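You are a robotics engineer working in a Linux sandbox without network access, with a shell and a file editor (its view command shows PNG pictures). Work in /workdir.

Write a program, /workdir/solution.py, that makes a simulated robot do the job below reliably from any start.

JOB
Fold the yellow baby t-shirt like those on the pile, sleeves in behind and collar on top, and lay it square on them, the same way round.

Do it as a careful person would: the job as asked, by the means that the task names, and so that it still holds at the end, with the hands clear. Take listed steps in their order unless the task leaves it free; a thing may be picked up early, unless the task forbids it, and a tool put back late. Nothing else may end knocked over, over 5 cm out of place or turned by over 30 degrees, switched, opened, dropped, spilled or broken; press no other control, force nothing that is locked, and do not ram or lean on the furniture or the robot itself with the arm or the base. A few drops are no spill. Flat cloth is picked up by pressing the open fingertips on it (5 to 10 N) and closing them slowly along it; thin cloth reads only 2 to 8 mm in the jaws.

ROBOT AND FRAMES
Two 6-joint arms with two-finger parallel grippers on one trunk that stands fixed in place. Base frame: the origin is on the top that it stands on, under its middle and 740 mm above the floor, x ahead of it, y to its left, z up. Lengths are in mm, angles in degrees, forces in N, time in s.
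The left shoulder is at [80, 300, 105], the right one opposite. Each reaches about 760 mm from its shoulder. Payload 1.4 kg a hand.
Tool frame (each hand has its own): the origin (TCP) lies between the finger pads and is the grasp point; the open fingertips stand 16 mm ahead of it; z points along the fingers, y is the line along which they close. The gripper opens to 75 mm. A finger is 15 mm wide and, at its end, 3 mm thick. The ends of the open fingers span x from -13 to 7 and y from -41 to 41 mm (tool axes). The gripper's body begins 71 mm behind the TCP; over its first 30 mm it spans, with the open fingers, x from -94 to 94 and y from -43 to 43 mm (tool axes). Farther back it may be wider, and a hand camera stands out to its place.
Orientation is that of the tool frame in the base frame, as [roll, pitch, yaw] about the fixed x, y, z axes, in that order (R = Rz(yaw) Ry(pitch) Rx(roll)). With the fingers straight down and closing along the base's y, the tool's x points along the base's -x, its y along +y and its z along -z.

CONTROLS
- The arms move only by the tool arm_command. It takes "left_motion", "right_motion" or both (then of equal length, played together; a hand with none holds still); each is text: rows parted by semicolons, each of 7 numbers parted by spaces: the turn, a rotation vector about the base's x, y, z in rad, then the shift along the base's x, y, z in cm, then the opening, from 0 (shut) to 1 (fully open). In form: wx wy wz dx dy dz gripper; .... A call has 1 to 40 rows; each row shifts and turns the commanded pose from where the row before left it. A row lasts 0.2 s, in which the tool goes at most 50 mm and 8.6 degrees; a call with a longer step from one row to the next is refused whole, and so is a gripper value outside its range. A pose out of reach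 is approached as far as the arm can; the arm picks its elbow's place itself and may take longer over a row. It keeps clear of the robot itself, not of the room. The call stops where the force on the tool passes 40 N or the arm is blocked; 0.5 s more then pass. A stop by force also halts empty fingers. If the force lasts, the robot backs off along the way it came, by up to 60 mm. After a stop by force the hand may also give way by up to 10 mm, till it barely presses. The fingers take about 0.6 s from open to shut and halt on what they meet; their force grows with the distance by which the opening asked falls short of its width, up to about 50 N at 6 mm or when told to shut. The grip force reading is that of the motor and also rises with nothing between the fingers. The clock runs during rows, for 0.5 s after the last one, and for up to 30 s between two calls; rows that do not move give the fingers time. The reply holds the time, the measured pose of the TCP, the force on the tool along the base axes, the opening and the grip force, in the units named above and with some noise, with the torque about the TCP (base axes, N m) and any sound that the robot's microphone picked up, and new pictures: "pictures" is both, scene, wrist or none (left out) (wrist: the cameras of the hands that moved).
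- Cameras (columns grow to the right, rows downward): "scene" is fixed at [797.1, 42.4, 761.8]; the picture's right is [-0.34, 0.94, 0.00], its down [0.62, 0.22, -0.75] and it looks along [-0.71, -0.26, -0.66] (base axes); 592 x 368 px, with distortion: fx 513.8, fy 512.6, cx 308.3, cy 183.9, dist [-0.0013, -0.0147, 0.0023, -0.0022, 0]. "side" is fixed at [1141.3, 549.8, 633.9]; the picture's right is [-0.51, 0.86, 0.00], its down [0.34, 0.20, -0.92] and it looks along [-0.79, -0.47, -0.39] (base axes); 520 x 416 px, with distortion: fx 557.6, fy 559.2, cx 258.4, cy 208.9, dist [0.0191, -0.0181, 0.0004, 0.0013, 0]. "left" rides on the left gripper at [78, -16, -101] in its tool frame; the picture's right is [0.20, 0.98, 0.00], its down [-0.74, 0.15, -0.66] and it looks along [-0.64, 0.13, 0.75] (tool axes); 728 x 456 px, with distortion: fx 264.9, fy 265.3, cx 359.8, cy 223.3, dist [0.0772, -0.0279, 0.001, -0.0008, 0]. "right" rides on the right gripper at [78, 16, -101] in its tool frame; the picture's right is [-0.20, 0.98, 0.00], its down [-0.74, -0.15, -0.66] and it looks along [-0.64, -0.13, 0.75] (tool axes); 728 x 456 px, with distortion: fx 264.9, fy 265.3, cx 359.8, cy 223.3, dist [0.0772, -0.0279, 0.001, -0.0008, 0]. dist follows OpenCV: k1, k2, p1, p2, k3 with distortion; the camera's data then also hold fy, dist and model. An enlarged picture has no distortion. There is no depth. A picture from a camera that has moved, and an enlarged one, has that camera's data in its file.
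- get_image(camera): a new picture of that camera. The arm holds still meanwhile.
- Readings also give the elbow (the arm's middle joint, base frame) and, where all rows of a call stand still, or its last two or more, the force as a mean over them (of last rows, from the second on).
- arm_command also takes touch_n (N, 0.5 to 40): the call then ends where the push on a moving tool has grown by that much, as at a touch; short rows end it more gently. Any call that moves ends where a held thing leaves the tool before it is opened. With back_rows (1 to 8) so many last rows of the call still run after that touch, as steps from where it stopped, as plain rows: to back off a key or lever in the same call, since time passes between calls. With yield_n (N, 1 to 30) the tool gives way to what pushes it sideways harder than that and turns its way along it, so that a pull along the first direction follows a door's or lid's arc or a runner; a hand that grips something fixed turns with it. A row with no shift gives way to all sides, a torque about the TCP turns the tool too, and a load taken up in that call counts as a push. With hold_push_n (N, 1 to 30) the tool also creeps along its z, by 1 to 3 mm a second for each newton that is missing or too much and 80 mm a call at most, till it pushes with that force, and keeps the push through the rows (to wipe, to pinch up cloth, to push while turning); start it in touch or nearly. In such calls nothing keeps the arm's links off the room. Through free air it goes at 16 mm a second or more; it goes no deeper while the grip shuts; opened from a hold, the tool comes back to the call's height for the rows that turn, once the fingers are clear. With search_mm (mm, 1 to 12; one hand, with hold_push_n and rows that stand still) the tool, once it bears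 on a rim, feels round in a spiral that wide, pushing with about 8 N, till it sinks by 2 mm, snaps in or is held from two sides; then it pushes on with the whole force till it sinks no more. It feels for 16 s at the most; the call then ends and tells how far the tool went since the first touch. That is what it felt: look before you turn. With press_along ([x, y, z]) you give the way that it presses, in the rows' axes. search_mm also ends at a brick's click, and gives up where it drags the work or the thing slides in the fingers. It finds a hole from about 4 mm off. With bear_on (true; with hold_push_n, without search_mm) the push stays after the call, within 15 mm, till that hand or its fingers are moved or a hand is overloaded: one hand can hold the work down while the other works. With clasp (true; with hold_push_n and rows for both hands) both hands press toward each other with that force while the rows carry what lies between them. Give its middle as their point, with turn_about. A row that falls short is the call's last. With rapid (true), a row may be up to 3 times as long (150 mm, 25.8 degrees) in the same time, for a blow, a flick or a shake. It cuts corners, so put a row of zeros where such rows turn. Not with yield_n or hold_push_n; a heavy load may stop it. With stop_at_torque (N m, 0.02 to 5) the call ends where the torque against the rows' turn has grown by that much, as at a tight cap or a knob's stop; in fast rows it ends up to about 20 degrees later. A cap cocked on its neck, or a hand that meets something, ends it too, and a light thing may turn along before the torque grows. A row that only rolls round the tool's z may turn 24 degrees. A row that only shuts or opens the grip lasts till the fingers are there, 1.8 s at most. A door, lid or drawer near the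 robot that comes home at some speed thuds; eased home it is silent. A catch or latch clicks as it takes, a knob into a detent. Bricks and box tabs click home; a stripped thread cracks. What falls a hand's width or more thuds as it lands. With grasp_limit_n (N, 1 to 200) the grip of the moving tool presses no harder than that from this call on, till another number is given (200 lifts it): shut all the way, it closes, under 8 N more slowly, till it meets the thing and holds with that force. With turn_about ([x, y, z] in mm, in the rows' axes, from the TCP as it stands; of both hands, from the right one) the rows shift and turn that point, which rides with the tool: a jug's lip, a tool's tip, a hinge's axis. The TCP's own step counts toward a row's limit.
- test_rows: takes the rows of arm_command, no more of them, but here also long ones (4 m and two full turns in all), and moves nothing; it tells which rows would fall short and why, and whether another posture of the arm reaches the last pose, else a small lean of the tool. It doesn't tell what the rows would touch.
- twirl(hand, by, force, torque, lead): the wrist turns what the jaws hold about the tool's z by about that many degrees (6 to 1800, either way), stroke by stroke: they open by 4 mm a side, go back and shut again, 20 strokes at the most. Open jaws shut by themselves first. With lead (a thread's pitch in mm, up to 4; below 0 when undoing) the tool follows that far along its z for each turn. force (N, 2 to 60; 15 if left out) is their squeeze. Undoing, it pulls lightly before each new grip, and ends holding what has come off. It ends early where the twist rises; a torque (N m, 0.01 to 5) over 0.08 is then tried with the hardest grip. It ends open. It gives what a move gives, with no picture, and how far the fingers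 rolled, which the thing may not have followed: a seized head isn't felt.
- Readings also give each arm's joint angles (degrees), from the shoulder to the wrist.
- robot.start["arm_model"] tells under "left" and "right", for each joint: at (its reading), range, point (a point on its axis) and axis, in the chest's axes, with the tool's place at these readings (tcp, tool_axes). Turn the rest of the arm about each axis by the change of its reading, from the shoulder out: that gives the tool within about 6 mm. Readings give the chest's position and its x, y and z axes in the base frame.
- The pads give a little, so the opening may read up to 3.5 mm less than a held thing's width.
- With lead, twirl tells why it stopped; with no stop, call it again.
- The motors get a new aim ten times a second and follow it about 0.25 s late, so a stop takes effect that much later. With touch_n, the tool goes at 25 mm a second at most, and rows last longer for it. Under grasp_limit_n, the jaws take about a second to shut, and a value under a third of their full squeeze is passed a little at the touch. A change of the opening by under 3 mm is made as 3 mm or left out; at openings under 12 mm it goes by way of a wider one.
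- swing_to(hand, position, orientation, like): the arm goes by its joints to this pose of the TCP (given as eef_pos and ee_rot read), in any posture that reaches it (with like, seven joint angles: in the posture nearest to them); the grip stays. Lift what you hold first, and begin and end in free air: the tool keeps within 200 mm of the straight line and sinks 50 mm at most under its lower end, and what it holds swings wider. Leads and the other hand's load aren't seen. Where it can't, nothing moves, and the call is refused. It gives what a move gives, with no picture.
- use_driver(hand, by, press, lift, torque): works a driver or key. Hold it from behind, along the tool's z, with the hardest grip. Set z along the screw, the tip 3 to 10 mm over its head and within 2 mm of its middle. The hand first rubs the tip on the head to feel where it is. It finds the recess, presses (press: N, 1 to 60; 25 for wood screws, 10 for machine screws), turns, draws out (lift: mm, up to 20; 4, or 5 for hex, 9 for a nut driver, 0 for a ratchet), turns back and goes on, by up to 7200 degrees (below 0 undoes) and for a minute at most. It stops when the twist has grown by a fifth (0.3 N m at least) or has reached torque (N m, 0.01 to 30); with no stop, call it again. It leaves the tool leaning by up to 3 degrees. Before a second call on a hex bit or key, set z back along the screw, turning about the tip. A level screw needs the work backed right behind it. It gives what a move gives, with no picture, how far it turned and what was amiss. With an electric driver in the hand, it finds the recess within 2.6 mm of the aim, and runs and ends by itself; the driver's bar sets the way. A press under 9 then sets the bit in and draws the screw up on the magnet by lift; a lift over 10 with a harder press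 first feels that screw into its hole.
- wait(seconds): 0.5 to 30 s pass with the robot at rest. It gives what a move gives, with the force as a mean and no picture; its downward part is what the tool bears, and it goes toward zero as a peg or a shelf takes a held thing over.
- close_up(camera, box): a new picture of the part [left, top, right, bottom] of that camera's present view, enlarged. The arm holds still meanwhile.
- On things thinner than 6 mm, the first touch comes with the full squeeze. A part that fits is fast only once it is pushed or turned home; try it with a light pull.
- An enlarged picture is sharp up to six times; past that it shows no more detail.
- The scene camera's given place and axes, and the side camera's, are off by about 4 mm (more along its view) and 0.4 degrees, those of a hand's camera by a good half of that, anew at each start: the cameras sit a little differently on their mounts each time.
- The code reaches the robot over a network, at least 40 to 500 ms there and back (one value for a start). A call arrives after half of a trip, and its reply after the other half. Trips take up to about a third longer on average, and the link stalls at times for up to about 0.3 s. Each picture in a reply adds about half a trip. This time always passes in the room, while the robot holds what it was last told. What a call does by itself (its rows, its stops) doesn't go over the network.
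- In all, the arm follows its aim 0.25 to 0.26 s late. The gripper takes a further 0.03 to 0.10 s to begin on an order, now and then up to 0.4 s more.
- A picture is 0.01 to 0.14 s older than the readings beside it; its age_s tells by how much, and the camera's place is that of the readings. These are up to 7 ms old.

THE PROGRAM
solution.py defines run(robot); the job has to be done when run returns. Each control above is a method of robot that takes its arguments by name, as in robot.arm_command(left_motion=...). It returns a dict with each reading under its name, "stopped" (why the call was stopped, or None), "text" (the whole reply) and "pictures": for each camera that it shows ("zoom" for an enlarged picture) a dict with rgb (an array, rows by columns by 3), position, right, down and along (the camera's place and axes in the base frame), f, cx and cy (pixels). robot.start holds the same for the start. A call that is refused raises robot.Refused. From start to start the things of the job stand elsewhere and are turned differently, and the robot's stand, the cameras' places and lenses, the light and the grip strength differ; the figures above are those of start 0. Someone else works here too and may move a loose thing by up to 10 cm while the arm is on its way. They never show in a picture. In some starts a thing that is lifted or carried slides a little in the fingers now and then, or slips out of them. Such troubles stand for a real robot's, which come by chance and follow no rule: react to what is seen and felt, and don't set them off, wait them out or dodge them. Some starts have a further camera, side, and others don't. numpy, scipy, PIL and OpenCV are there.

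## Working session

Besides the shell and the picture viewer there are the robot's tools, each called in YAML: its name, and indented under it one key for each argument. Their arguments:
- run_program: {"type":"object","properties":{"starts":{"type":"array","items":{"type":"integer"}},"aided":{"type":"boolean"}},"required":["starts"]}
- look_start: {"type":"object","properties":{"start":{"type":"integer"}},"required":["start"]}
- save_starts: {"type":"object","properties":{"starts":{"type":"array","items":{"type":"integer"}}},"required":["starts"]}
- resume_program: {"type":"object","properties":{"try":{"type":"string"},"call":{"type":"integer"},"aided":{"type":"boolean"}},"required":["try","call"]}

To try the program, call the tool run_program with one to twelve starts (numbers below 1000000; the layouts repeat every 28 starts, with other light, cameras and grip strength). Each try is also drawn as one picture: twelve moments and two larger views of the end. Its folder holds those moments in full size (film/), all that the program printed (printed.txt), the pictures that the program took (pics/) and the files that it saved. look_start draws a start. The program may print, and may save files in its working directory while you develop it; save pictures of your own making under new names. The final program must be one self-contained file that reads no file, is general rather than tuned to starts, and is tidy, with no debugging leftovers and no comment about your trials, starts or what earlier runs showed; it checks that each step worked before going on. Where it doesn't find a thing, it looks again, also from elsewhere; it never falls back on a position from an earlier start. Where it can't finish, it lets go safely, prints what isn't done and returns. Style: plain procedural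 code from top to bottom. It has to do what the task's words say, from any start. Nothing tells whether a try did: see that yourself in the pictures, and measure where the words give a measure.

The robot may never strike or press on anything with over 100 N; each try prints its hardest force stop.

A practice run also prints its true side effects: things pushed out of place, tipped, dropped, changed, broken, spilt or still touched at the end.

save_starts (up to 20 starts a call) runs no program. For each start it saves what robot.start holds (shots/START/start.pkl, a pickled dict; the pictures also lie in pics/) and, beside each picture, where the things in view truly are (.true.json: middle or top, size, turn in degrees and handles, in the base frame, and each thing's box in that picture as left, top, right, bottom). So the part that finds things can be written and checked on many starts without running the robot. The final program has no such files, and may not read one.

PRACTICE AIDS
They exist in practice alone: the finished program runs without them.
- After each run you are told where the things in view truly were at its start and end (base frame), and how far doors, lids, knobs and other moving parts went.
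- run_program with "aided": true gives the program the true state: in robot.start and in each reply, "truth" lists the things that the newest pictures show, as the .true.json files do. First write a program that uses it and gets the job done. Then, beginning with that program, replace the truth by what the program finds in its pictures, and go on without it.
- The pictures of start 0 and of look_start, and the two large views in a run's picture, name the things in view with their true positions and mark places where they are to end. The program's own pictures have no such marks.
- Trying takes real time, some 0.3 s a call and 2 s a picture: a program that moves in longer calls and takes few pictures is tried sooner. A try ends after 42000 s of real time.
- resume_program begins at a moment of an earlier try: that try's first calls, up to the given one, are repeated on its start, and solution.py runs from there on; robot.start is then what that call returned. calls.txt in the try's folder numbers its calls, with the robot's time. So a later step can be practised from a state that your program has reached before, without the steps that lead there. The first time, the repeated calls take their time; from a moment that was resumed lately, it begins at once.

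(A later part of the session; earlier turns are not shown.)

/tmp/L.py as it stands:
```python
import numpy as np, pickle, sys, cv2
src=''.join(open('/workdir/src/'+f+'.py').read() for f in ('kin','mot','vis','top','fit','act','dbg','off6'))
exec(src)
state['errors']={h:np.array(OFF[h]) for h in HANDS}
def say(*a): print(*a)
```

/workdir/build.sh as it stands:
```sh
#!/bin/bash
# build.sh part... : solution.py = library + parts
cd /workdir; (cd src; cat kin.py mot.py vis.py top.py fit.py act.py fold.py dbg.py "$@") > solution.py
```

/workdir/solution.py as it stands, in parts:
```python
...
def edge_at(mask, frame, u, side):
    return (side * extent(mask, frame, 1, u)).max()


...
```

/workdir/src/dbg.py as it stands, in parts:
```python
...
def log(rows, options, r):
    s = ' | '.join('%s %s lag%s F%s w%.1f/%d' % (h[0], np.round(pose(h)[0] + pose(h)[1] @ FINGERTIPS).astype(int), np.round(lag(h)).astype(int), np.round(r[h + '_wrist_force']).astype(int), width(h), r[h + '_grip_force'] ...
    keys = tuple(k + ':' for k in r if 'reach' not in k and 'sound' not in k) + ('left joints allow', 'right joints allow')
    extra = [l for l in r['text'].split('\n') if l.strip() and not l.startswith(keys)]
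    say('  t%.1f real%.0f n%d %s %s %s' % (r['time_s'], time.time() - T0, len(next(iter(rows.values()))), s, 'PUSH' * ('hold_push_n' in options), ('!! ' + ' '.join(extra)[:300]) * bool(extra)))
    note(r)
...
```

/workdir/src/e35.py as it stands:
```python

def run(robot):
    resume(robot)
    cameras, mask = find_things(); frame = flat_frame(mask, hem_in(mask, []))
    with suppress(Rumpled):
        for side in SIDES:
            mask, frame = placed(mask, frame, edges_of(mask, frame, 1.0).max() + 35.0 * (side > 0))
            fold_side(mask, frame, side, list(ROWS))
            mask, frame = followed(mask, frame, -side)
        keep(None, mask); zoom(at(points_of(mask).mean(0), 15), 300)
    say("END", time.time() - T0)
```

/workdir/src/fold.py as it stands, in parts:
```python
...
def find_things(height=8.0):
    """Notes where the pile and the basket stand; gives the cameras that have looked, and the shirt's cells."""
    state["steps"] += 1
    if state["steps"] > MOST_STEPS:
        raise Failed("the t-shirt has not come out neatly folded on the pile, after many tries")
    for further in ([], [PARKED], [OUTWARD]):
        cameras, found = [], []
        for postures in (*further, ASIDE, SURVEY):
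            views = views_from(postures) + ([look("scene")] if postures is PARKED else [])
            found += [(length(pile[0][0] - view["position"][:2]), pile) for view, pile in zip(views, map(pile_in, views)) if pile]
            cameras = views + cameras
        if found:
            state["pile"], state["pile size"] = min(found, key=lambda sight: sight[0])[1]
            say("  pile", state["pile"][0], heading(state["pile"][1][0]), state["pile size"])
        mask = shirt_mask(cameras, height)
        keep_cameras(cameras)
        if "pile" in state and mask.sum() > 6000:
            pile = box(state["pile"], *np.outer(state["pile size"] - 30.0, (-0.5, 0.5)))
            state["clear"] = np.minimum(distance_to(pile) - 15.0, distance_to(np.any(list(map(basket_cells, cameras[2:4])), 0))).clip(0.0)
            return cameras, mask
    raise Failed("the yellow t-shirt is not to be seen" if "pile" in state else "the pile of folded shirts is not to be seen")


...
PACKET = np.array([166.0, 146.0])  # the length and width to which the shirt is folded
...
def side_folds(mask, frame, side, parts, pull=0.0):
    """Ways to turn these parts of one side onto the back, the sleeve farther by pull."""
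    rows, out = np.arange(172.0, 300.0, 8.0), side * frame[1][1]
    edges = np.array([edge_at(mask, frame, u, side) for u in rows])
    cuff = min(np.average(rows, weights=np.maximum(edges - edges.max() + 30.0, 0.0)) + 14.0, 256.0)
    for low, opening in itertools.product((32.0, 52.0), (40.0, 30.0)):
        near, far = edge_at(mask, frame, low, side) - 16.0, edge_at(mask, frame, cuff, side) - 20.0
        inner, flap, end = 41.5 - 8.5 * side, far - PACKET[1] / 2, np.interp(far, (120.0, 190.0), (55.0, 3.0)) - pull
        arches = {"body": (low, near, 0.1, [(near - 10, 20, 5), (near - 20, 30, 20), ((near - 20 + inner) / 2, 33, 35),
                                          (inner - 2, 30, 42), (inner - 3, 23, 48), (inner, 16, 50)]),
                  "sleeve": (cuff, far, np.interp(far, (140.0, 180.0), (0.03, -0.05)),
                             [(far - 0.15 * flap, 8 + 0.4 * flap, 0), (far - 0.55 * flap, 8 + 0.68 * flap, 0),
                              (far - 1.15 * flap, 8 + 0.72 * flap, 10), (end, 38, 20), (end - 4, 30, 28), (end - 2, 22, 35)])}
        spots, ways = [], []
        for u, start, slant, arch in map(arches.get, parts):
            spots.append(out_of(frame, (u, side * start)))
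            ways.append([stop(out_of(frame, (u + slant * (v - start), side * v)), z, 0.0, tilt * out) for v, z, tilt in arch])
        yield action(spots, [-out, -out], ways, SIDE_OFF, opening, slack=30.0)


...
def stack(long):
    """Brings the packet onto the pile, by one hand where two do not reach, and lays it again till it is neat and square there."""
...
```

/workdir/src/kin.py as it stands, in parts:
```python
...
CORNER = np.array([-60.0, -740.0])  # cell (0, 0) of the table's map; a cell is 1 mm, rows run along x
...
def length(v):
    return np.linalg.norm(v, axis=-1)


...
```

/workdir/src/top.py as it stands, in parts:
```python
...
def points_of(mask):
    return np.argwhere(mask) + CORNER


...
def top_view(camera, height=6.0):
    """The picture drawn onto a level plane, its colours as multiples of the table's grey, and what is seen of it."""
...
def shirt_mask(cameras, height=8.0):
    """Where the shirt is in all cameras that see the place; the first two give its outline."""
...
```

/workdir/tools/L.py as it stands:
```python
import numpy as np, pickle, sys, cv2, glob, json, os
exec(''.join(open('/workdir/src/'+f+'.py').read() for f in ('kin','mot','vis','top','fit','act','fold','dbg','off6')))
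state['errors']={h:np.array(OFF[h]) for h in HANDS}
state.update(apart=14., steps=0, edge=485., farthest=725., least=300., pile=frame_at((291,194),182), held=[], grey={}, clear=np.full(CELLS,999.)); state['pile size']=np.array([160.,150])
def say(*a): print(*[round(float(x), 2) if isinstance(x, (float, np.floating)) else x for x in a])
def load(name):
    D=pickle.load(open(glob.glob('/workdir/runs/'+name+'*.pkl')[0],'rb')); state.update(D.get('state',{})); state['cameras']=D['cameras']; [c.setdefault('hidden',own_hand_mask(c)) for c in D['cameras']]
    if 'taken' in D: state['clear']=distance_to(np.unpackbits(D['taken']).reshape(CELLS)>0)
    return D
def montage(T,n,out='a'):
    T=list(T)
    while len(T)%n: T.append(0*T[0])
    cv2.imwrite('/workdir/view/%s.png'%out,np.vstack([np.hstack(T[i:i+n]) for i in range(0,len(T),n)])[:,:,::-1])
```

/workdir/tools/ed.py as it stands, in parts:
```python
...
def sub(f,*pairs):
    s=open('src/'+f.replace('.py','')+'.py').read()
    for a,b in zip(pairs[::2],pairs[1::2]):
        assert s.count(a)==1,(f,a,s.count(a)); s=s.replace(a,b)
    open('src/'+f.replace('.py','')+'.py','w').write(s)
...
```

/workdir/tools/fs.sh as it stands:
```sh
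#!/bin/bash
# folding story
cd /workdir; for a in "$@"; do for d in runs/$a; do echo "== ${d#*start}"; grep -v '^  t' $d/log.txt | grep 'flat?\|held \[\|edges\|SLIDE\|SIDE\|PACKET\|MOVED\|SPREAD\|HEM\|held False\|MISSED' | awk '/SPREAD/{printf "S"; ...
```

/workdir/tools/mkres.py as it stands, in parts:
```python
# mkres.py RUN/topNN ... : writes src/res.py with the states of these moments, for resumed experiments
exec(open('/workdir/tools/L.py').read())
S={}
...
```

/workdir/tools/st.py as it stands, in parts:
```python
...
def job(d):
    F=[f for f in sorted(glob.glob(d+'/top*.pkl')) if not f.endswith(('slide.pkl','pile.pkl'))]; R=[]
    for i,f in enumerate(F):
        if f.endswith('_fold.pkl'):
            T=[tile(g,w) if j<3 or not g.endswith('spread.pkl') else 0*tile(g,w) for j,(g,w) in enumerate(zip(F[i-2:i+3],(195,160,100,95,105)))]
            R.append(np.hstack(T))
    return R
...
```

```bash
cd /workdir; cat > tools/sq.py <<'EOF'
# sq.py RUN... : stages (all top pkls) of resumed side-fold experiments, enlarged
exec(open('/workdir/tools/L.py').read())
import multiprocessing as mp
K=float(os.environ.get('K',1.1))
def tile(f,w=205):
    D=load(f[14:-4]); m=shirt_mask(D['cameras'],12.); mid=points_of(m).mean(0); z=15.
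    c=min(D['cameras'],key=lambda c:length(c['position'][:2]-mid)+(m&~top_view(c,z)[1]).sum()/10)
    U,V=np.meshgrid(np.arange(178,-178,-1./K),np.arange(w,-w,-1./K),indexing='ij'); P=(np.stack([U,V],-1)+mid-CORNER).astype(np.float32)
    im=cv2.remap(np.clip(top_view(c,z)[0]*140,0,255).astype(np.uint8),P[...,1],P[...,0],1)
    cv2.putText(im,f.split('/')[-2][:3]+' '+f.split('start')[1][:9].replace('top',''),(3,12),0,0.45,(255,0,0),1); return im
def job(d):
    F=[f for f in sorted(glob.glob(d+'/top*.pkl')) if not f.endswith(('slide.pkl','pile.pkl'))]
    return np.hstack([tile(f,w) for f,w in zip(F[-3:],(205,180,110))])
T=mp.Pool(2).map(job,sorted(sum((glob.glob('/workdir/runs/'+a) for a in sys.argv[1:]),[])))
montage(T,1)
EOF
python3 tools/sq.py '073*' '074*'
```

```text
(no output)
```

View /workdir/view/a.png

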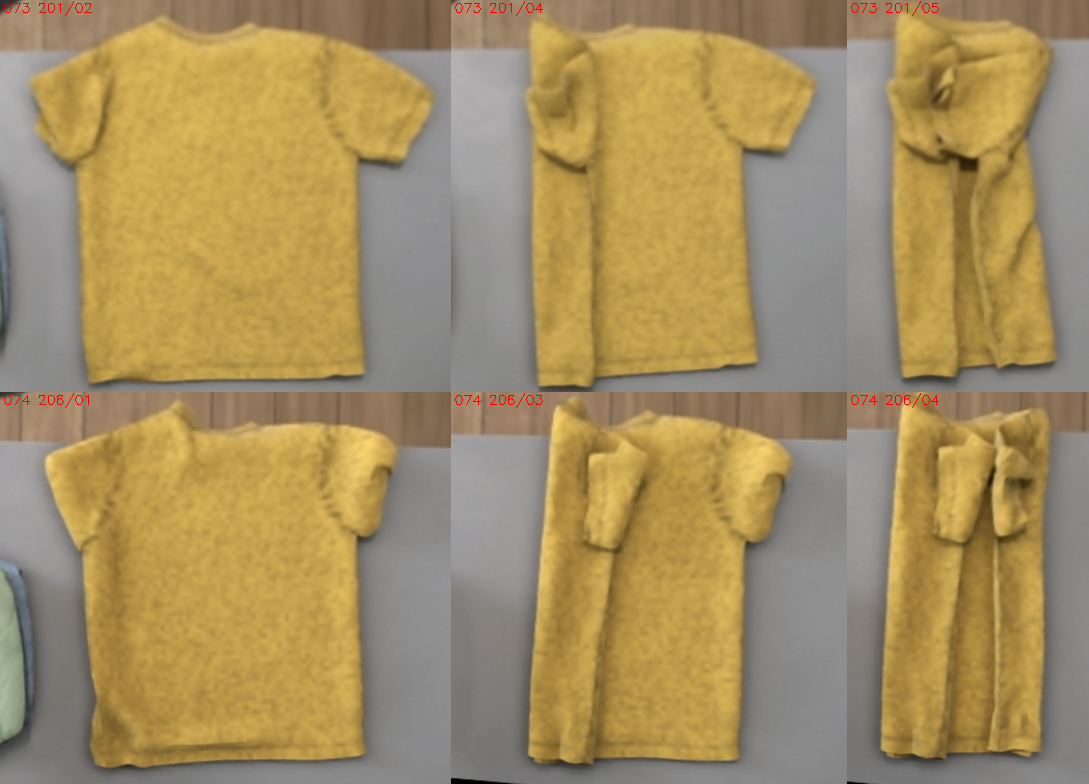

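```bash
cd /workdir; cut -c1-210 runs/073_start201/log.txt | grep -v '^  pile' | sed -n 1,70p
```

```text
  t181.4 real596 n17 l [298 300 378] lag[-2  0 -5] F[ 0 -1  0] w0.0/30 | r [ 200 -566  334] lag[-2 -2 -1] F[2 0 2] w0.0/42  
  t186.0 real605 n17 l [341  12 437] lag[0 0 0] F[-1  1 -3] w0.0/29 | r [ 352 -161  391] lag[ 1  1 -1] F[-1  0 -1] w0.0/42  
  flat? [142. -85.] 2 widths [253. 251. 251. 252.] short [-0.  0.  0.  0. -0.] sleeves [175. 195.]
  edges [142. -85.] 2.4 neck
SLIDE [126. -90.] [  25.  102.   25. -104.]
KEPT top01_slide t 186.0 area 87528 cost 1 [[[147, -211, 13], [135, 40, 10], [417, 89, 6], [412, -274, 5]], [464, -69, -19], 34] {1: [239, 199, 91], 0: [242, 196, 89]}
  t192.8 real617 n20 l [161  17  76] lag[1 1 0] F[ 1 -2  1] w0.0/29 | r [ 170 -187   77] lag[ 1 -1 -2] F[1 1 1] w0.0/42  
  gone [-3  0] 308 308
  t194.2 real619 n2 l [161  21  28] lag[ 2 -3 -3] F[0 1 1] w0.0/29 | r [ 165 -190   27] lag[ 5  2 -3] F[1 0 0] w0.0/42  
  t195.2 real622 n1 l [161  20   5] lag[ 1 -2 -3] F[1 0 1] w0.0/29 | r [ 166 -190    4] lag[ 5  2 -4] F[0 0 0] w0.0/42  
  t197.1 real637 n6 l [159  17  -2] lag[-7 -4 -5] F[3 0 8] w0.0/29 | r [ 161 -189   -2] lag[-9 -5 -5] F[ 5  0 21] w0.0/42 PUSH 
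  t198.4 real649 n3 l [153   5  77] lag[-2  7 -1] F[ 0 -1 -1] w0.0/29 | r [ 154 -189   76] lag[-3 -4  0] F[ 0 -1 -3] w0.0/42  
  t203.9 real657 n24 l [298 301 376] lag[-3  0 -3] F[ 0  1 -3] w0.0/29 | r [ 201 -567  335] lag[-2  0 -3] F[2 0 2] w0.0/41  
  t208.5 real664 n17 l [340  11 435] lag[1 0 2] F[-1  1 -3] w0.0/29 | r [ 350 -163  389] lag[2 3 2] F[-2  0 -3] w0.0/42  
  edges [137. -86.] 1.7 [126. 126. 126. 126. 129. 161. 166.] [127. 125. 125. 126. 167. 193. 168.] 1.89
SIDE 1.0 [('right', 'body'), ('left', 'sleeve')]
KEPT top02_fold_side t 208.5 area 88459 cost 31 [[[141, -213, 9], [131, 39, 11], [414, 90, 7], [405, -277, 4]], [463, -72, -16], 34] {1: [239, 199, 91], 0: [242, 196, 89]}
  t216.0 real675 n26 l [386  83  80] lag[ 3  1 -2] F[0 0 1] w40.0/0 | r [167  46  78] lag[ 1 -1 -2] F[ 0 -2  0] w40.0/0  
  gone [0 3] 341 341
  t217.4 real677 n2 r [168  40  28] lag[ 1  5 -3] F[0 0 1] w40.0/0 | l [384  84  30] lag[ 4  0 -3] F[0 0 2] w40.0/0  
  t218.5 real682 n2 r [169  46   4] lag[ 1  2 -3] F[-1  0  1] w40.0/0 | l [390  83   6] lag[ 2  1 -3] F[0 0 2] w40.0/0  
  t220.8 real708 n8 r [169  34  -2] lag[-2 -3 -5] F[-2  3 10] w3.2/6 | l [392  70  -5] lag[ 0 -2 -5] F[-4  4 13] w5.6/11 PUSH 
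  t223.1 real740 n7 r [162 -59  29] lag[-2  5  3] F[0 2 1] w1.6/54 | l [389 -45  41] lag[0 5 1] F[-3  5 -1] w5.2/9  
  held [52. 54. 57. 24.] [1, 1, 1, 0]
  t224.8 real765 n2 r [162 -54  18] lag[-2  2  0] F[-1  0  1] w1.6/55 | l [389 -45  27] lag[0 4 1] F[-2  4  0] w5.2/9  
  t226.4 real781 n4 r [162 -75  85] lag[-1 -7 -5] F[ 0  0 -2] w26.4/0 | l [391 -71  80] lag[-1  0  5] F[ 0  0 -1] w26.0/0  
  held True
  t229.6 real790 n12 l [297 302 374] lag[-2 -1 -1] F[-1  1  1] w0.0/41 | r [ 201 -567  334] lag[-3  0 -1] F[-1  1 -3] w0.0/40  
  t234.2 real796 n17 l [341  11 433] lag[1 0 4] F[-2  1 -4] w0.0/41 | r [ 352 -160  389] lag[1 1 1] F[ 1 -2  3] w0.0/40  
  edges [133. -85.] 2.0 [67. 67. 66. 64. 60. 58. 55.] [127. 125. 125. 125. 165. 193. 175.] 2.69
SLIDE [126. -20.] [ 55.  43. 235.  34.]
KEPT top03_slide t 234.2 area 66194 cost 1 [[[141, -214, 9], [126, -64, 16], [404, -24, 26], [405, -276, 5]], [463, -70, -13], 48] {1: [239, 199, 91], 0: [242, 196, 89]}
  t240.6 real809 n21 l [185 -41  80] lag[ 1  1 -3] F[0 0 1] w0.0/41 | r [366 -40  78] lag[ 1 -3 -3] F[ 0 -1  1] w0.0/40  
  gone [0 3] 267 267
  t242.0 real813 n2 l [186 -36  28] lag[ 1 -3 -2] F[-2  0  1] w0.0/41 | r [362 -45  26] lag[ 5  2 -2] F[0 0 0] w0.0/40  
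  t242.9 real822 n1 l [186 -38   4] lag[ 0 -2 -2] F[-1  0  1] w0.0/41 | r [362 -45   2] lag[ 5  2 -2] F[0 0 2] w0.0/40  
  t245.4 real863 n9 l [186  13   0] lag[-4 10 -5] F[ 0 -4  6] w0.0/41 | r [360  11   0] lag[ 1  2 -5] F[-1 -3  6] w0.0/39 PUSH 
  t246.7 real879 n3 l [185  15  77] lag[-4  8  0] F[ 1  0 -1] w0.0/41 | r [365  16  73] lag[-4 -2  2] F[ 1  0 -1] w0.0/40  
  t252.4 real892 n25 l [299 301 376] lag[-3 -1 -3] F[ 1 -1  2] w0.0/41 | r [ 201 -569  333] lag[-3  2  0] F[ 1 -1  1] w0.0/40  
  t257.0 real901 n17 l [341  11 436] lag[1 1 1] F[-1  0 -2] w0.0/41 | r [ 350 -162  388] lag[2 2 2] F[-2 -1 -3] w0.0/40  
  edges [137. -43.] 4.2 [72. 71. 70. 67. 63. 62. 57.] [127. 125. 125. 125. 165. 193. 172.] 2.41
SIDE -1.0 [('left', 'body'), ('right', 'sleeve')]
KEPT top04_fold_side t 257.0 area 66291 cost 43 [[[150, -170, 9], [128, -17, 16], [397, 39, 27], [415, -222, 5]], [462, -13, -16], 43] {1: [239, 199, 91], 0: [242, 196, 89]}
  t263.9 real915 n24 l [ 187 -170   83] lag[ 0  1 -3] F[ 0 -2  1] w40.0/0 | r [ 402 -217   80] lag[ 3 -2 -2] F[-2 -1 -2] w40.0/0  
  gone [-3 -3] 223 223
  t265.3 real917 n2 l [ 188 -172   29] lag[-2  2 -2] F[-2  5 -2] w40.0/0 | r [ 398 -220   29] lag[ 6  0 -2] F[-1  0  1] w40.0/0  
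  t266.4 real921 n2 l [ 183 -160    2] lag[ 1 -7  1] F[ 2 -5  3] w40.0/0 | r [ 407 -219    6] lag[ 3 -1 -2] F[-1  0  2] w40.0/0  
  t269.2 real948 n8 l [ 178 -153    0] lag[-1  1 -5] F[0 1 9] w2.4/54 | r [ 410 -205   -4] lag[-1  3 -5] F[-3 -2 11] w4.0/9 PUSH 
  t271.7 real978 n9 l [165 -81  28] lag[ 0 -7  4] F[ 1 -3  0] w2.4/55 | r [402 -34  41] lag[-2 -2 -2] F[-3 -4 -2] w4.0/8  
  held [62. 71. 78. 83.] [1, 1, 1, 1]
  t273.3 real998 n1 l [164 -86  30] lag[ 1 -3  3] F[ 2 -3  0] w2.4/55 | r [401 -29  42] lag[-1  0 -2] F[-4 -3 -1] w4.0/8  
  held [59. 67. 75. 81.] [1, 1, 1, 1]
  t274.8 real1016 n2 l [167 -85  18] lag[-1 -6  1] F[-1  1  2] w2.4/55 | r [399 -26  27] lag[ 1 -1 -3] F[-1 -2  1] w4.0/8  
  t276.3 real1029 n4 l [163 -73  88] lag[ 1 12 -5] F[ 0  0 -1] w25.6/0 | r [401   1  81] lag[-3  2  2] F[ 0  1 -1] w25.6/0  
  held True
  t281.8 real1040 n22 l [297 302 373] lag[-2 -2  0] F[1 1 0] w0.0/42 | r [ 199 -567  331] lag[-1 -1  1] F[2 1 1] w0.0/42  
  t286.3 real1047 n17 l [340  13 434] lag[ 1 -1  3] F[-2  0 -3] w0.0/42 | r [ 352 -163  389] lag[0 3 2] F[-1  0 -1] w0.0/42  
  edges [134. -52.] 5.2 [72. 71. 69. 67. 62. 59. 52.] [67. 66. 64. 62. 59. 72. 88.] 2.19
KEPT top05_end t 286.3 area 42613 cost None [[[138, -69, 16], [129, -28, 16], [396, 31, 27], [401, -21, 40]], [461, -32, -6], 41] {1: [239, 199, 91], 0: [242, 196, 89]}
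END 1050.1
```

```bash
cd /workdir; tools/fs.sh '072*' | sed 's/PACKET.*//' | cut -c1-700
```

```text
== 196
SMright;SSSH sl [154 156]; e[314 19] -85.9 neck;H sl [174 170]; e[161 -135] 2.6 neck;SLIDE; e[145 -152] 2.8 [127 127 126 127 171 171 161] [126 126 125 125 169 162 142] 3.06;LEFT; h[86 86 85 40]; h[80 81 81 35]; e[135 -158] 5.5 [69 69 69 67 65 63 62] [126 126 126 126 170 166 149] 2.4;SLIDE; e[147 -26] -3.6 [73 73 72 70 68 66 65] [126 126 126 126 175 202 159] 4.62;RIGHT; h[76 78 81 81]; h[73 75 80 81]; e[142 -40] -0.1 [73 73 72 70 65 60 54] [62 57 53 63 71 75 83] 1.83;
== 201
SSHH sl [170 195]; e[140 -86] 2.8 neck;LEFT; h[71 79 81 50]; e[135 -89] 4.4 [66 68 69 68 66 76 68] [128 126 127 127 171 197 173] 2.25;SLIDE; e[138 -47] 5.2 [73 75 75 73 70 86 71] [128 126 127 127 171 197 170] 3.5;RIGHT; h[80 80 80 78]; h[78 78 78 76]; e[134 -62] 6.8 [73 75 75 74 70 88 71] [72 75 76 77 77 78 77] 2.71;
== 203
SSSSH sl [158 160]; e[310 21] -86.0 neck;H sl [159 165]; e[170 -127] 5.0 neck;LEFT; h[94 107 100 94]; h[72 84 77 81]; e[162 -132] 6.8 [59 65 69 71 70 72 75] [125 126 126 127 146 166 151] 0.8;SLIDE; e[176 -22] -3.6 [62 67 70 71 74 78 81] [124 126 127 127 155 167 148] 2.75;RIGHT; h[64 70 75 22]; e[171 -31] -1.3 [62 67 71 72 73 76 77] [74 71 72 73 70 70 71] 2.19;
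== 206
SSHH sl [156 162]; e[138 -45] -0.3 neck;SLIDE; e[127 -46] 0.1 [122 121 126 130 135 156 161] [123 123 122 119 118 138 153] 3.66;LEFT; h[70 75 78 43]; e[124 -54] 2.6 [66 67 67 64 64 77 67] [123 123 122 119 118 141 157] 1.8;SLIDE; e[124 -27] -2.2 [71 71 71 67 67 87 68] [122 123 121 119 119 141 156] 3.15;RIGHT; h[71 79 71 40]; e[121 -41] 1.7 [71 72 71 67 65 81 69] [69 67 71 72 72 79 86] 1.7;
== 208
SSHH sl [154 174]; e[154 -118] 4.0 neck;SLIDE; e[128 -117] -2.7 [119 124 126 127 160 147 130] [122 121 121 122 149 178 160] 13.48;LEFT; h[72 95 104 109]; h[61 71 80 -33]; e[123 -117] -2.4 [66 67 68 68 65 66 68] [122 121 121 123 145 178 163] 2.4;SLIDE; e[130 -43] 2.8 [69 70 72 72 71 73 74] [122 122 122 122 168 199 159] 4.4;RIGHT; h[73 77 79 82]; h[71 74 76 79]; e[128 -56] 5.8 [69 70 72 72 69 68 68] [65 60 57 68 75 85 91] 3.39;
== 210
SSSSH sl [177 160]; e[311 27] -88.4 neck;H sl [176 164]; e[172 -53] 4.7 neck;LEFT; h[89 94 97 63]; h[70 75 78 77]; e[166 -60] 6.2 [71 71 72 72 69 71 75] [124 126 126 125 130 159 160] 0.85;SLIDE; e[171 -22] -1.7 [76 77 76 75 72 75 79] [124 126 126 125 140 159 158] 2.7;RIGHT; h[74 73 59 27]; e[167 -29] 0.2 [77 77 76 74 72 73 74] [75 74 72 71 68 67 66] 1.88;
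== 213
SMright;SSSSSSSH sl [157 150]; e[313 9] -89.0 neck;H sl [150 159]; e[167 -138] 5.4 neck;SLIDE; e[169 -122] 1.7 [123 127 131 130 146 146 121] [122 123 124 125 149 159 148] 2.03;LEFT; h[96 101 101 50]; h[66 71 71 28]; e[163 -117] 0.9 [63 62 60 57 55 53 50] [123 123 123 125 138 158 152] 2.69;SSUSSSSMright;Mright;Mright;SSMright;
== 214
SSSSSSSSSSSS sl [158 188]; e[175 -99] 9.5 neck;H sl [172 153]; e[142 -136] 3.0 neck;LEFT; h[86 87 92 54]; h[81 82 87 49]; e[137 -137] 3.9 [56 67 70 76 84 91 95] [128 132 128 126 153 165 134] 1.57;SSUSSS
== 215
SSSUH sl [161 151]; e[177 -91] 0.7 neck;LEFT; h[93 91 88 89]; h[74 74 72 44]; e[170 -100] 3.8 [67 67 68 68 67 67 70] [128 128 129 129 149 154 140] 0.74;SLIDE; e[172 -21] -4.1 [69 70 70 70 69 70 72] [128 128 129 129 169 185 152] 4.55;RIGHT; h[60 59 57 13]; e[168 -24] -3.3 [69 69 70 71 70 69 69] [78 71 69 69 66 67 63] 1.27;
== 219
SSSUU sl [171 170]; e[305 16] -86.3 neck;H sl [161 154]; e[170 -82] -0.0 neck;LEFT; h[79 86 86 90]; h[73 82 78 83]; e[168 -83] 0.4 [70 69 69 65 65 85 89] [125 127 127 127 155 157 149] 0.52;SLIDE; e[169 -26] -6.3 [75 76 75 72 88 92 103] [123 127 128 127 163 162 152] 5.74;RIGHT; h[75 72 73 74]; e[163 -34] -5.9 [76 76 74 72 90 96 102] [69 70 72 71 70 72 75] 1.65;
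== 231
SSSSSSH sl [154 154]; e[309 24] -89.6 neck;H sl [152 162]; e[176 -124] 2.6 neck;LEFT; h[79 85 88 62]; h[74 78 81 56]; e[171 -130] 4.5 [65 65 65 63 61 68 62] [121 122 123 125 132 156 157] 0.97;SLIDE; e[176 -19] -4.9 [67 67 66 64 61 71 66] [121 122 123 125 142 156 156] 1.41;RIGHT; h[81 79 76 74]; h[78 76 72 73]; e[173 -27] -2.2 [67 67 66 64 60 63 59] [72 66 67 68 71 72 77] 1.46;
== 238
SSSSMleft;Mleft;Mleft;SSMleft;Mleft;Mleft;SSSMleft;Mleft;Mleft;SSMleft;Mleft;Mleft;SSSSSH sl [155 160]; e[325 26] -87.7 neck;HMleft;Mleft;Mleft; sl [156 161]; e[328 29] -88.6 neck;HMleft;Mleft;Mleft; sl [155 162]; e[328 29] -88.6 neck;SMleft;Mleft;Mleft;HMleft;Mleft;Mleft;
```

```bash
cd /workdir; cat > tools/sd.py <<'EOF'
# side-fold table from logs
import re,glob,sys,numpy as np
def nums(s): return [float(x) for x in re.findall(r'-?\d+\.?\d*',s)]
R=[]
for d in sorted(sum((glob.glob('/workdir/runs/'+a) for a in sys.argv[2:]),[])):
    try: L=open(d+'/log.txt').read().split('\n')
    except: continue
    fr=None;sl=None
    for i,l in enumerate(L):
        if l.startswith('  flat?'): sl=nums(l.split('sleeves')[1])
        if l.startswith('  edges'):
            n=nums(l); fr=n[:3]
            if len(n)>=17: sl=[max(n[3:10]),max(n[10:17])]
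        if l.startswith('SIDE') and "'body'" in l and "'sleeve'" in l:
            side=nums(l)[0]; sh=re.search(r"'(\w)\w+', 'sleeve'",l).group(1); bh='l' if sh=='r' else 'r'
            P=[];H=[];res=None
            for m in L[i+1:]:
                if m.startswith('  edges'): res=nums(m); break
                if m.startswith('  held ['): H.append(nums(m)[:4])
                if m.startswith('  t') and '|' in m: P.append(m)
            k=[j for j,m in enumerate(P) if 'PUSH' in m]
            if not k or not res or len(res)<17: continue
            k=k[-1]
            def pos(m,h):
                s=re.search(r' %s \[([^\]]*)\].*?w([\d.]+)'%h,m); p=np.array(nums(s.group(1))); a=np.radians(fr[2]); q=p[:2]-fr[:2]
                return np.array([q@[np.cos(a),np.sin(a)],side*(q@[-np.sin(a),np.cos(a)]),float(s.group(2))])
            e=[j for j in range(k+1,len(P)) if pos(P[j],sh)[2]>15]
            if not e: continue
            e=e[0]-1
            s0,s1,b0,b1=pos(P[k],sh),pos(P[e],sh),pos(P[k],bh),pos(P[e],bh)
            R.append((side,sl[0 if side>0 else 1],d.split('/')[-1].replace('_start','/'),s0,s1,b0,b1,np.array(res[3:10] if side>0 else res[10:17]),H))
np.set_printoptions(precision=0,suppress=True,linewidth=200)
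for r in sorted(R,key=lambda r:(r[0],r[1])):
    side,sl=r[:2]
    if eval(sys.argv[1]): print('LR'[side<0],r[2].ljust(7),int(sl),'s',*r[3][:2].astype(int),'w%.0f'%r[3][2],'du%+3d'%(r[4][0]-r[3][0]),'e%3d'%r[4][1],'| b du%+3d'%(r[6][0]-r[5][0]),'e%2d'%r[6][1],'|',*r[7].astype(int))
EOF
python3 tools/sd.py 'sl>=178' '06[1689]*' '07*'
```

```text
Traceback (most recent call last):
  File "/workdir/tools/sd.py", line 27, in <module>
    e=[j for j in range(k+1,len(P)) if pos(P[j],sh)[2]>15]
                                       ~~~^^^^^^^^^
  File "/workdir/tools/sd.py", line 25, in pos
    s=re.search(r' %s \[([^\]]*)\].*?w([\d.]+)'%h,m); p=np.array(nums(s.group(1))); a=np.radians(fr[2]); q=p[:2]-fr[:2]
                                                                                                 ~~^^^
TypeError: 'NoneType' object is not subscriptable
```

```bash
cd /workdir; sed -i "s/if l.startswith('SIDE') and/if fr and l.startswith('SIDE') and/" tools/sd.py; python3 tools/sd.py 'sl>=176' '06[1689]*' '07*'
```

```text
R 061/39  176 s 262 152 w4 du-17 e 57 | b du -1 e53 | 73 67 66 67 69 86 98
R 061/54  176 s 260 162 w4 du-16 e 45 | b du -7 e57 | 76 72 70 73 73 71 82
R 066/67  176 s 260 163 w2 du-12 e 34 | b du -8 e55 | 67 60 56 67 77 86 87
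R 071/177 177 s 246 162 w3 du-14 e 28 | b du -6 e43 | 76 69 68 68 69 73 76
R 061/47  178 s 241 166 w3 du-24 e 26 | b du -4 e54 | 76 73 77 82 80 86 86
R 066/63  178 s 258 157 w2 du-17 e 30 | b du -9 e52 | 71 68 66 70 72 81 87
R 061/46  179 s 263 165 w2 du-29 e  8 | b du +0 e56 | 76 83 86 85 79 71 65
R 070/152 180 s 264 166 w2 du-14 e 10 | b du -7 e41 | 66 65 64 61 60 75 83
R 070/163 180 s 259 163 w4 du-15 e 33 | b du -7 e41 | 66 67 68 71 73 73 75
R 069/117 181 s 260 173 w5 du-19 e 31 | b du -5 e50 | 73 59 65 68 70 74 81
R 071/187 181 s 259 161 w2 du-12 e 26 | b du-12 e39 | 74 66 66 67 69 75 80
R 061/50  182 s 247 169 w2 du-22 e 26 | b du -6 e56 | 76 73 74 85 85 87 86
R 068/105 182 s 251 161 w2 du -6 e 43 | b du-11 e54 | 77 74 70 73 74 80 82
R 068/107 182 s 262 177 w2 du-12 e 11 | b du -7 e49 | 80 82 84 85 82 81 83
R 071/171 182 s 251 160 w4 du-12 e 29 | b du -8 e39 | 70 66 66 66 66 67 75
R 070/144 184 s 248 167 w4 du -5 e 25 | b du -4 e38 | 65 65 63 66 74 84 93
R 068/110 185 s 256 165 w5 du -7 e 38 | b du-11 e48 | 76 71 70 70 71 73 71
R 072/215 185 s 253 164 w2 du-12 e 27 | b du -8 e48 | 78 71 69 69 66 67 63
R 069/114 186 s 252 168 w2 du-18 e 23 | b du -5 e52 | 75 65 60 72 79 87 95
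R 068/94  187 s 261 177 w2 du -9 e 16 | b du -4 e52 | 73 71 72 73 74 76 86
R 068/98  187 s 256 168 w2 du-11 e 23 | b du -9 e52 | 81 83 84 84 83 88 92
R 068/96  188 s 261 171 w4 du -8 e 38 | b du -4 e49 | 71 68 64 57 56 79 89
R 061/54  189 s 262 173 w2 du-23 e 19 | b du -3 e54 | 73 74 74 73 71 77 82
R 070/157 189 s 257 183 w4 du -8 e 20 | b du -3 e38 | 61 62 62 67 69 74 79
R 061/29  190 s 251 169 w2 du-22 e 21 | b du -7 e53 | 75 79 83 86 84 85 86
R 071/173 190 s 244 175 w3 du-11 e 19 | b du -4 e37 | 61 50 55 63 69 78 85
R 071/175 190 s 251 167 w4 du -7 e 23 | b du -2 e38 | 66 66 70 73 73 77 83
R 066/68  191 s 258 183 w3 du-18 e  4 | b du -6 e50 | 61 59 61 71 76 78 86
R 071/162 192 s 257 170 w2 du -9 e 23 | b du -7 e40 | 68 65 67 69 69 70 73
R 069/119 193 s 253 171 w2 du-19 e 25 | b du -9 e50 | 75 66 67 76 80 84 83
R 071/161 193 s 248 171 w3 du-11 e 20 | b du-10 e41 | 67 61 60 66 69 76 82
R 073/201 193 s 260 181 w4 du +2 e  2 | b du -5 e44 | 67 66 64 62 59 72 88
R 069/137 194 s 260 182 w2 du-23 e 32 | b du -4 e49 | 65 61 63 77 82 87 88
R 061/46  196 s 267 175 w2 du-40 e 15 | b du +0 e53 | 71 73 79 85 79 79 75
R 069/131 196 s 258 180 w2 du-26 e 23 | b du-10 e53 | 77 72 66 73 80 88 91
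R 070/155 196 s 255 179 w2 du -8 e  9 | b du -6 e41 | 74 76 73 77 79 84 88
R 071/166 196 s 255 176 w2 du -6 e 14 | b du -6 e37 | 59 59 61 65 69 74 80
R 061/37  197 s 259 187 w2 du-23 e 11 | b du -4 e55 | 80 73 74 76 79 83 82
R 068/101 197 s 257 182 w2 du -6 e 19 | b du -6 e53 | 72 72 72 73 73 78 87
R 071/168 197 s 261 180 w2 du-16 e 15 | b du -6 e40 | 56 50 47 51 52 73 86
R 072/201 197 s 273 180 w2 du-26 e  8 | b du -3 e46 | 72 75 76 77 77 78 77
R 069/120 199 s 256 183 w2 du-28 e  8 | b du -6 e50 | 66 62 69 76 80 85 87
R 072/208 199 s 255 181 w2 du-11 e  6 | b du -5 e43 | 65 60 57 68 75 85 91
R 061/33  201 s 258 183 w2 du-26 e 27 | b du -1 e56 | 70 68 71 78 82 86 92
R 069/125 201 s 264 183 w3 du-35 e 27 | b du -9 e51 | 68 63 69 81 87 89 89
R 070/160 201 s 258 185 w2 du-10 e 17 | b du -4 e40 | 59 59 66 71 75 83 88
R 070/149 202 s 262 182 w2 du-16 e  9 | b du -8 e39 | 79 73 68 70 77 82 85
R 072/196 202 s 256 183 w2 du-14 e  1 | b du -6 e47 | 62 57 53 63 71 75 83
R 069/130 204 s 257 183 w2 du-34 e  5 | b du -5 e49 | 69 63 68 76 77 76 75
R 071/180 207 s 258 190 w2 du-11 e  9 | b du -6 e41 | 71 60 56 62 66 68 85
L 061/50  176 s 243 158 w4 du-19 e 44 | b du -6 e55 | 79 77 77 77 72 69 76
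L 066/66  176 s 240 147 w4 du-12 e 16 | b du-11 e48 | 71 73 73 71 70 66 65
L 072/210 176 s 251 155 w4 du -7 e 30 | b du-11 e28 | 71 71 72 72 69 71 75
L 061/54  181 s 259 159 w3 du-26 e 32 | b du-11 e57 | 80 82 85 84 84 80 74
L 069/113 185 s 236 192 w5 du-27 e 32 | b du-10 e42 | 71 72 70 67 71 79 87
L 066/68  186 s 256 169 w3 du-15 e 26 | b du-12 e48 | 83 77 74 72 66 62 74
L 070/164 186 s 258 166 w2 du -9 e 45 | b du-10 e28 | 68 72 72 70 69 69 68
L 061/42  189 s 254 172 w5 du-25 e 13 | b du -3 e56 | 74 78 80 78 74 70 63
L 070/149 191 s 238 175 w5 du-11 e 37 | b du-13 e26 | 66 71 71 73 73 80 75
L 070/156 192 s 254 168 w2 du -9 e 43 | b du-11 e28 | 68 66 63 61 82 113 89
L 061/39  193 s 264 186 w3 du-15 e 46 | b du -5 e60 | 76 76 76 76 77 79 77
L 068/91  193 s 254 166 w3 du -7 e 21 | b du -6 e41 | 75 78 77 75 71 67 77
L 069/114 197 s 254 180 w3 du-24 e 31 | b du-14 e38 | 72 73 73 74 71 69 66
L 070/157 201 s 256 182 w2 du-12 e 15 | b du-10 e28 | 61 62 62 60 61 76 88
L 061/33  202 s 261 185 w4 du-29 e 23 | b du -9 e58 | 83 81 78 74 67 60 66
L 070/155 202 s 251 183 w4 du-11 e 26 | b du-13 e30 | 70 70 71 70 68 67 66
L 071/177 202 s 250 188 w2 du -8 e 12 | b du -8 e29 | 65 67 67 64 62 59 60
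L 069/115 203 s 253 182 w3 du-24 e 36 | b du-12 e43 | 78 77 74 70 68 65 66
L 068/98  209 s 251 190 w2 du -8 e 30 | b du-10 e38 | 71 71 68 64 62 64 74
```

```bash
cd /workdir; cat > /tmp/x.py <<'EOF'
import sys; sys.argv=['','0','06[689]*','07*']
src=open('/workdir/tools/sd.py').read().replace("res[10:17]),H))","res[10:17]),H,pos(P[k-1],bh),pos(P[k-2],bh),side*(res[1]-fr[1]),pos(P[k-1],sh)))")
exec(src)
for side in (1,-1):
    Q=[r for r in R if r[0]==side and abs(r[7]-73).max()<30]
    X=np.array([[r[1],r[3][0],r[4][0]-r[3][0],r[4][1],r[9][1],r[5][1],r[5][2],r[6][0]-r[5][0],r[6][1],r[11]] for r in Q]); Y=np.array([r[7] for r in Q])
    names='sleeve su sdu se bpre bclosed bw bdu be hemshift'.split()
    np.set_printoptions(precision=1); print(side,len(Q),'mean',Y.mean(0),'std',Y.std(0),'hover',np.mean([r[10][1] for r in Q]))
    Z=(X-X.mean(0))/X.std(0); B=np.linalg.solve(Z.T@Z+2*np.eye(len(names)),Z.T@(Y-Y.mean(0)))
    for n,m,s,b in zip(names,X.mean(0),X.std(0),B): print(n.ljust(9),'%6.1f %5.1f'%(m,s),b)
    print('resid',(Y-Y.mean(0)-Z@B).std(0))
EOF
python3 /tmp/x.py
```

```text
1 58 mean [69.2 70.1 70.1 69.2 67.8 69.1 70. ] std [5.1 4.1 4.2 4.8 5.3 7.7 8.8] hover 122.56624156875483
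sleeve     169.1  15.3 [ 0.   0.1  0.  -0.1  0.   1.1  1.8]
su         255.1   8.0 [-0.3 -0.   0.5  0.5  0.5  1.1  1.6]
sdu        -11.3   6.5 [ 0.6  0.2  0.2  0.4 -1.  -2.8 -2.9]
se          40.4  14.8 [0.3 0.2 0.2 0.5 1.  2.8 1.2]
bpre       127.6   3.4 [ 0.3  0.7  0.5  0.1  0.2 -2.1 -1. ]
bclosed    114.5   3.8 [ 0.4 -0.7 -0.7 -0.6 -1.4 -0.7 -2.3]
bw           2.8   0.8 [-0.3 -0.3 -0.3 -0.4 -0.9 -2.2 -1.5]
bdu        -11.3   3.3 [-1.6 -0.6 -0.1  0.1  1.   2.1  2.9]
be          33.8   7.0 [4.3 3.4 3.  2.9 2.1 0.3 0.8]
hemshift    -4.4   5.1 [-1.7 -1.4 -1.4 -1.4 -1.6 -1.6 -1.3]
resid [2.8 2.5 3.  3.9 4.4 6.4 7.6]
-1 67 mean [70.2 67.2 67.3 70.1 71.7 76.6 81.2] std [5.6 6.5 6.7 6.  6.3 6.1 7.3] hover 129.02141457596693
sleeve     179.5  15.3 [-0.6 -0.8 -1.1  0.1  1.2  2.6  3.4]
su         258.4   5.4 [ 0.1  1.6  1.4 -0.1 -0.9 -0.7 -0.7]
sdu        -13.5   6.7 [ 0.4  1.8  0.7 -1.  -1.8 -1.   0.6]
se          26.9  13.1 [-0.8 -0.9 -0.5 -0.4 -0.   0.8  0.7]
bpre       121.9   3.5 [ 1.8  1.6  1.2  0.3  0.2 -1.5 -2.9]
bclosed    111.7   2.6 [-0.5 -0.3 -0.   0.1 -0.3  0.2  0.7]
bw           2.6   0.6 [-0.9 -1.3 -1.4 -1.3 -1.3 -0.8 -0.3]
bdu         -6.9   2.6 [-0.   0.5  1.2  0.9  0.6 -0.  -0. ]
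be          46.9   5.5 [2.8 2.7 2.4 2.6 2.2 1.9 1.6]
hemshift     9.6   4.4 [-2.  -1.8 -1.3 -0.7 -0.1  0.1 -0.3]
resid [3.2 4.5 5.1 4.9 5.2 5.  6. ]
```

```bash
cd /workdir; cat tools/ed.py; python3 - <<'EOF'
exec(open('/workdir/tools/ed.py').read())
sub('fold','+ 14.0, 256.0)','+ 16.0, 262.0)',
'edge_at(mask, frame, low, side) - 16.0,','edge_at(mask, frame, low, side) - 14.0 - 2.0 * side,',
'inner, flap, end = 41.5 - 8.5 * side, far - PACKET[1] / 2, np.interp(far, (120.0, 190.0), (55.0, 3.0)) - pull',
'inner, end = 42.0 - 6.0 * side, np.interp(far, (120.0, 190.0), (46.0, 3.0 + 10.0 * side)) - pull',
'(low, near, 0.1, [','(low, near, 0.05, [',
'''                                          (inner - 2, 30, 42)''','''                                           (inner - 2, 30, 42)''',
'''(0.03, -0.05)),
                             [(far - 0.15 * flap, 8 + 0.4 * flap, 0), (far - 0.55 * flap, 8 + 0.68 * flap, 0),
                              (far - 1.15 * flap, 8 + 0.72 * flap, 10), (end, 38, 20), (end - 4, 30, 28), (end - 2, 22, 35)])}''',
'''(0.04, 0.1)),
                             [(far - 12, 24, 0), (far - 26, 38, 0), ((far - 26 + end) / 2, 34 + 0.17 * (far - end), 0),
                              (end, 38, 15), (end - 4, 30, 27), (end - 2, 22, 35)])}''')
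EOF
sed -n '/^def side_folds/,/^def crease_seen/p' src/fold.py; ./build.sh res.py e35.py; python3 -c "import ast;ast.parse(open('solution.py').read())"
```

```text
import os; os.chdir('/workdir')
def sub(f,*pairs):
    s=open('src/'+f.replace('.py','')+'.py').read()
    for a,b in zip(pairs[::2],pairs[1::2]):
        assert s.count(a)==1,(f,a,s.count(a)); s=s.replace(a,b)
    open('src/'+f.replace('.py','')+'.py','w').write(s)
def cut(f,a,b,new):
    s=open('src/'+f.replace('.py','')+'.py').read(); i=s.index(a); j=s.index(b,i) if b else len(s); open('src/'+f.replace('.py','')+'.py','w').write(s[:i]+new+s[j:])
def side_folds(mask, frame, side, parts, pull=0.0):
    """Ways to turn these parts of one side onto the back, the sleeve farther by pull."""
    rows, out = np.arange(172.0, 300.0, 8.0), side * frame[1][1]
    edges = np.array([edge_at(mask, frame, u, side) for u in rows])
    cuff = min(np.average(rows, weights=np.maximum(edges - edges.max() + 30.0, 0.0)) + 16.0, 262.0)
    for low, opening in itertools.product((32.0, 52.0), (40.0, 30.0)):
        near, far = edge_at(mask, frame, low, side) - 14.0 - 2.0 * side, edge_at(mask, frame, cuff, side) - 20.0
        inner, end = 42.0 - 6.0 * side, np.interp(far, (120.0, 190.0), (46.0, 3.0 + 10.0 * side)) - pull
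        arches = {"body": (low, near, 0.05, [(near - 10, 20, 5), (near - 20, 30, 20), ((near - 20 + inner) / 2, 33, 35),
                                           (inner - 2, 30, 42), (inner - 3, 23, 48), (inner, 16, 50)]),
                  "sleeve": (cuff, far, np.interp(far, (140.0, 180.0), (0.04, 0.1)),
                             [(far - 12, 24, 0), (far - 26, 38, 0), ((far - 26 + end) / 2, 34 + 0.17 * (far - end), 0),
                              (end, 38, 15), (end - 4, 30, 27), (end - 2, 22, 35)])}
        spots, ways = [], []
        for u, start, slant, arch in map(arches.get, parts):
            spots.append(out_of(frame, (u, side * start)))
            ways.append([stop(out_of(frame, (u + slant * (v - start), side * v)), z, 0.0, tilt * out) for v, z, tilt in arch])
        yield action(spots, [-out, -out], ways, SIDE_OFF, opening, slack=30.0)


def crease_seen(hand, frame, side):
```

resume_program:
  try: "072_start201"
  call: 53
  aided: true

```text
start 201: the program ran to its end; ended at 262 s after 31 calls; force stops 0; side effects: none; picture: runs/075_start201/film.png
truly, at the start (base frame, mm): baby t-shirt middle [190.0, -110.0, 28.0], its own corners (two of the hem, then the upper outer ends) [[212.0, -88.0, 1.0], [180.0, -67.0, 1.0], [134.0, -135.0, 1.0], [250.0, -30.0, 24.0]], the middle of its top edge [253.0, -161.0, 8.0], 25% lying open; folded baby t-shirt middle [239.0, 199.0, 30.0], turned 91.0 degrees; folded baby t-shirt middle [242.0, 196.0, 10.0], turned 89.0 degrees
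truly, at the end (base frame, mm): baby t-shirt middle [309.0, -40.0, 9.0], its own corners (two of the hem, then the upper outer ends) [[132.0, -82.0, 16.0], [137.0, -40.0, 17.0], [410.0, 15.0, 25.0], [363.0, -7.0, 33.0]], the middle of its top edge [464.0, -35.0, -7.0], 48% lying open
```

```bash
cd /workdir; tools/fs.sh '075*'; python3 tools/sq.py '075*' '073*'
```

```text
== 201
 sl [170 195]; e[141 -86] 2.8 neck;LEFT; h[62 62 62 63]; e[135 -87] 4.3 [65 66 66 65 64 63 63] [128 126 126 128 170 198 173] 2.47;SLIDE; e[137 -46] 4.5 [71 71 71 69 67 66 64] [127 126 127 128 170 197 171] 2.44;RIGHT; h[71 72 73 75]; e[136 -60] 6.4 [70 71 71 69 66 62 59] [63 51 53 61 69 75 78] 3.08;
```

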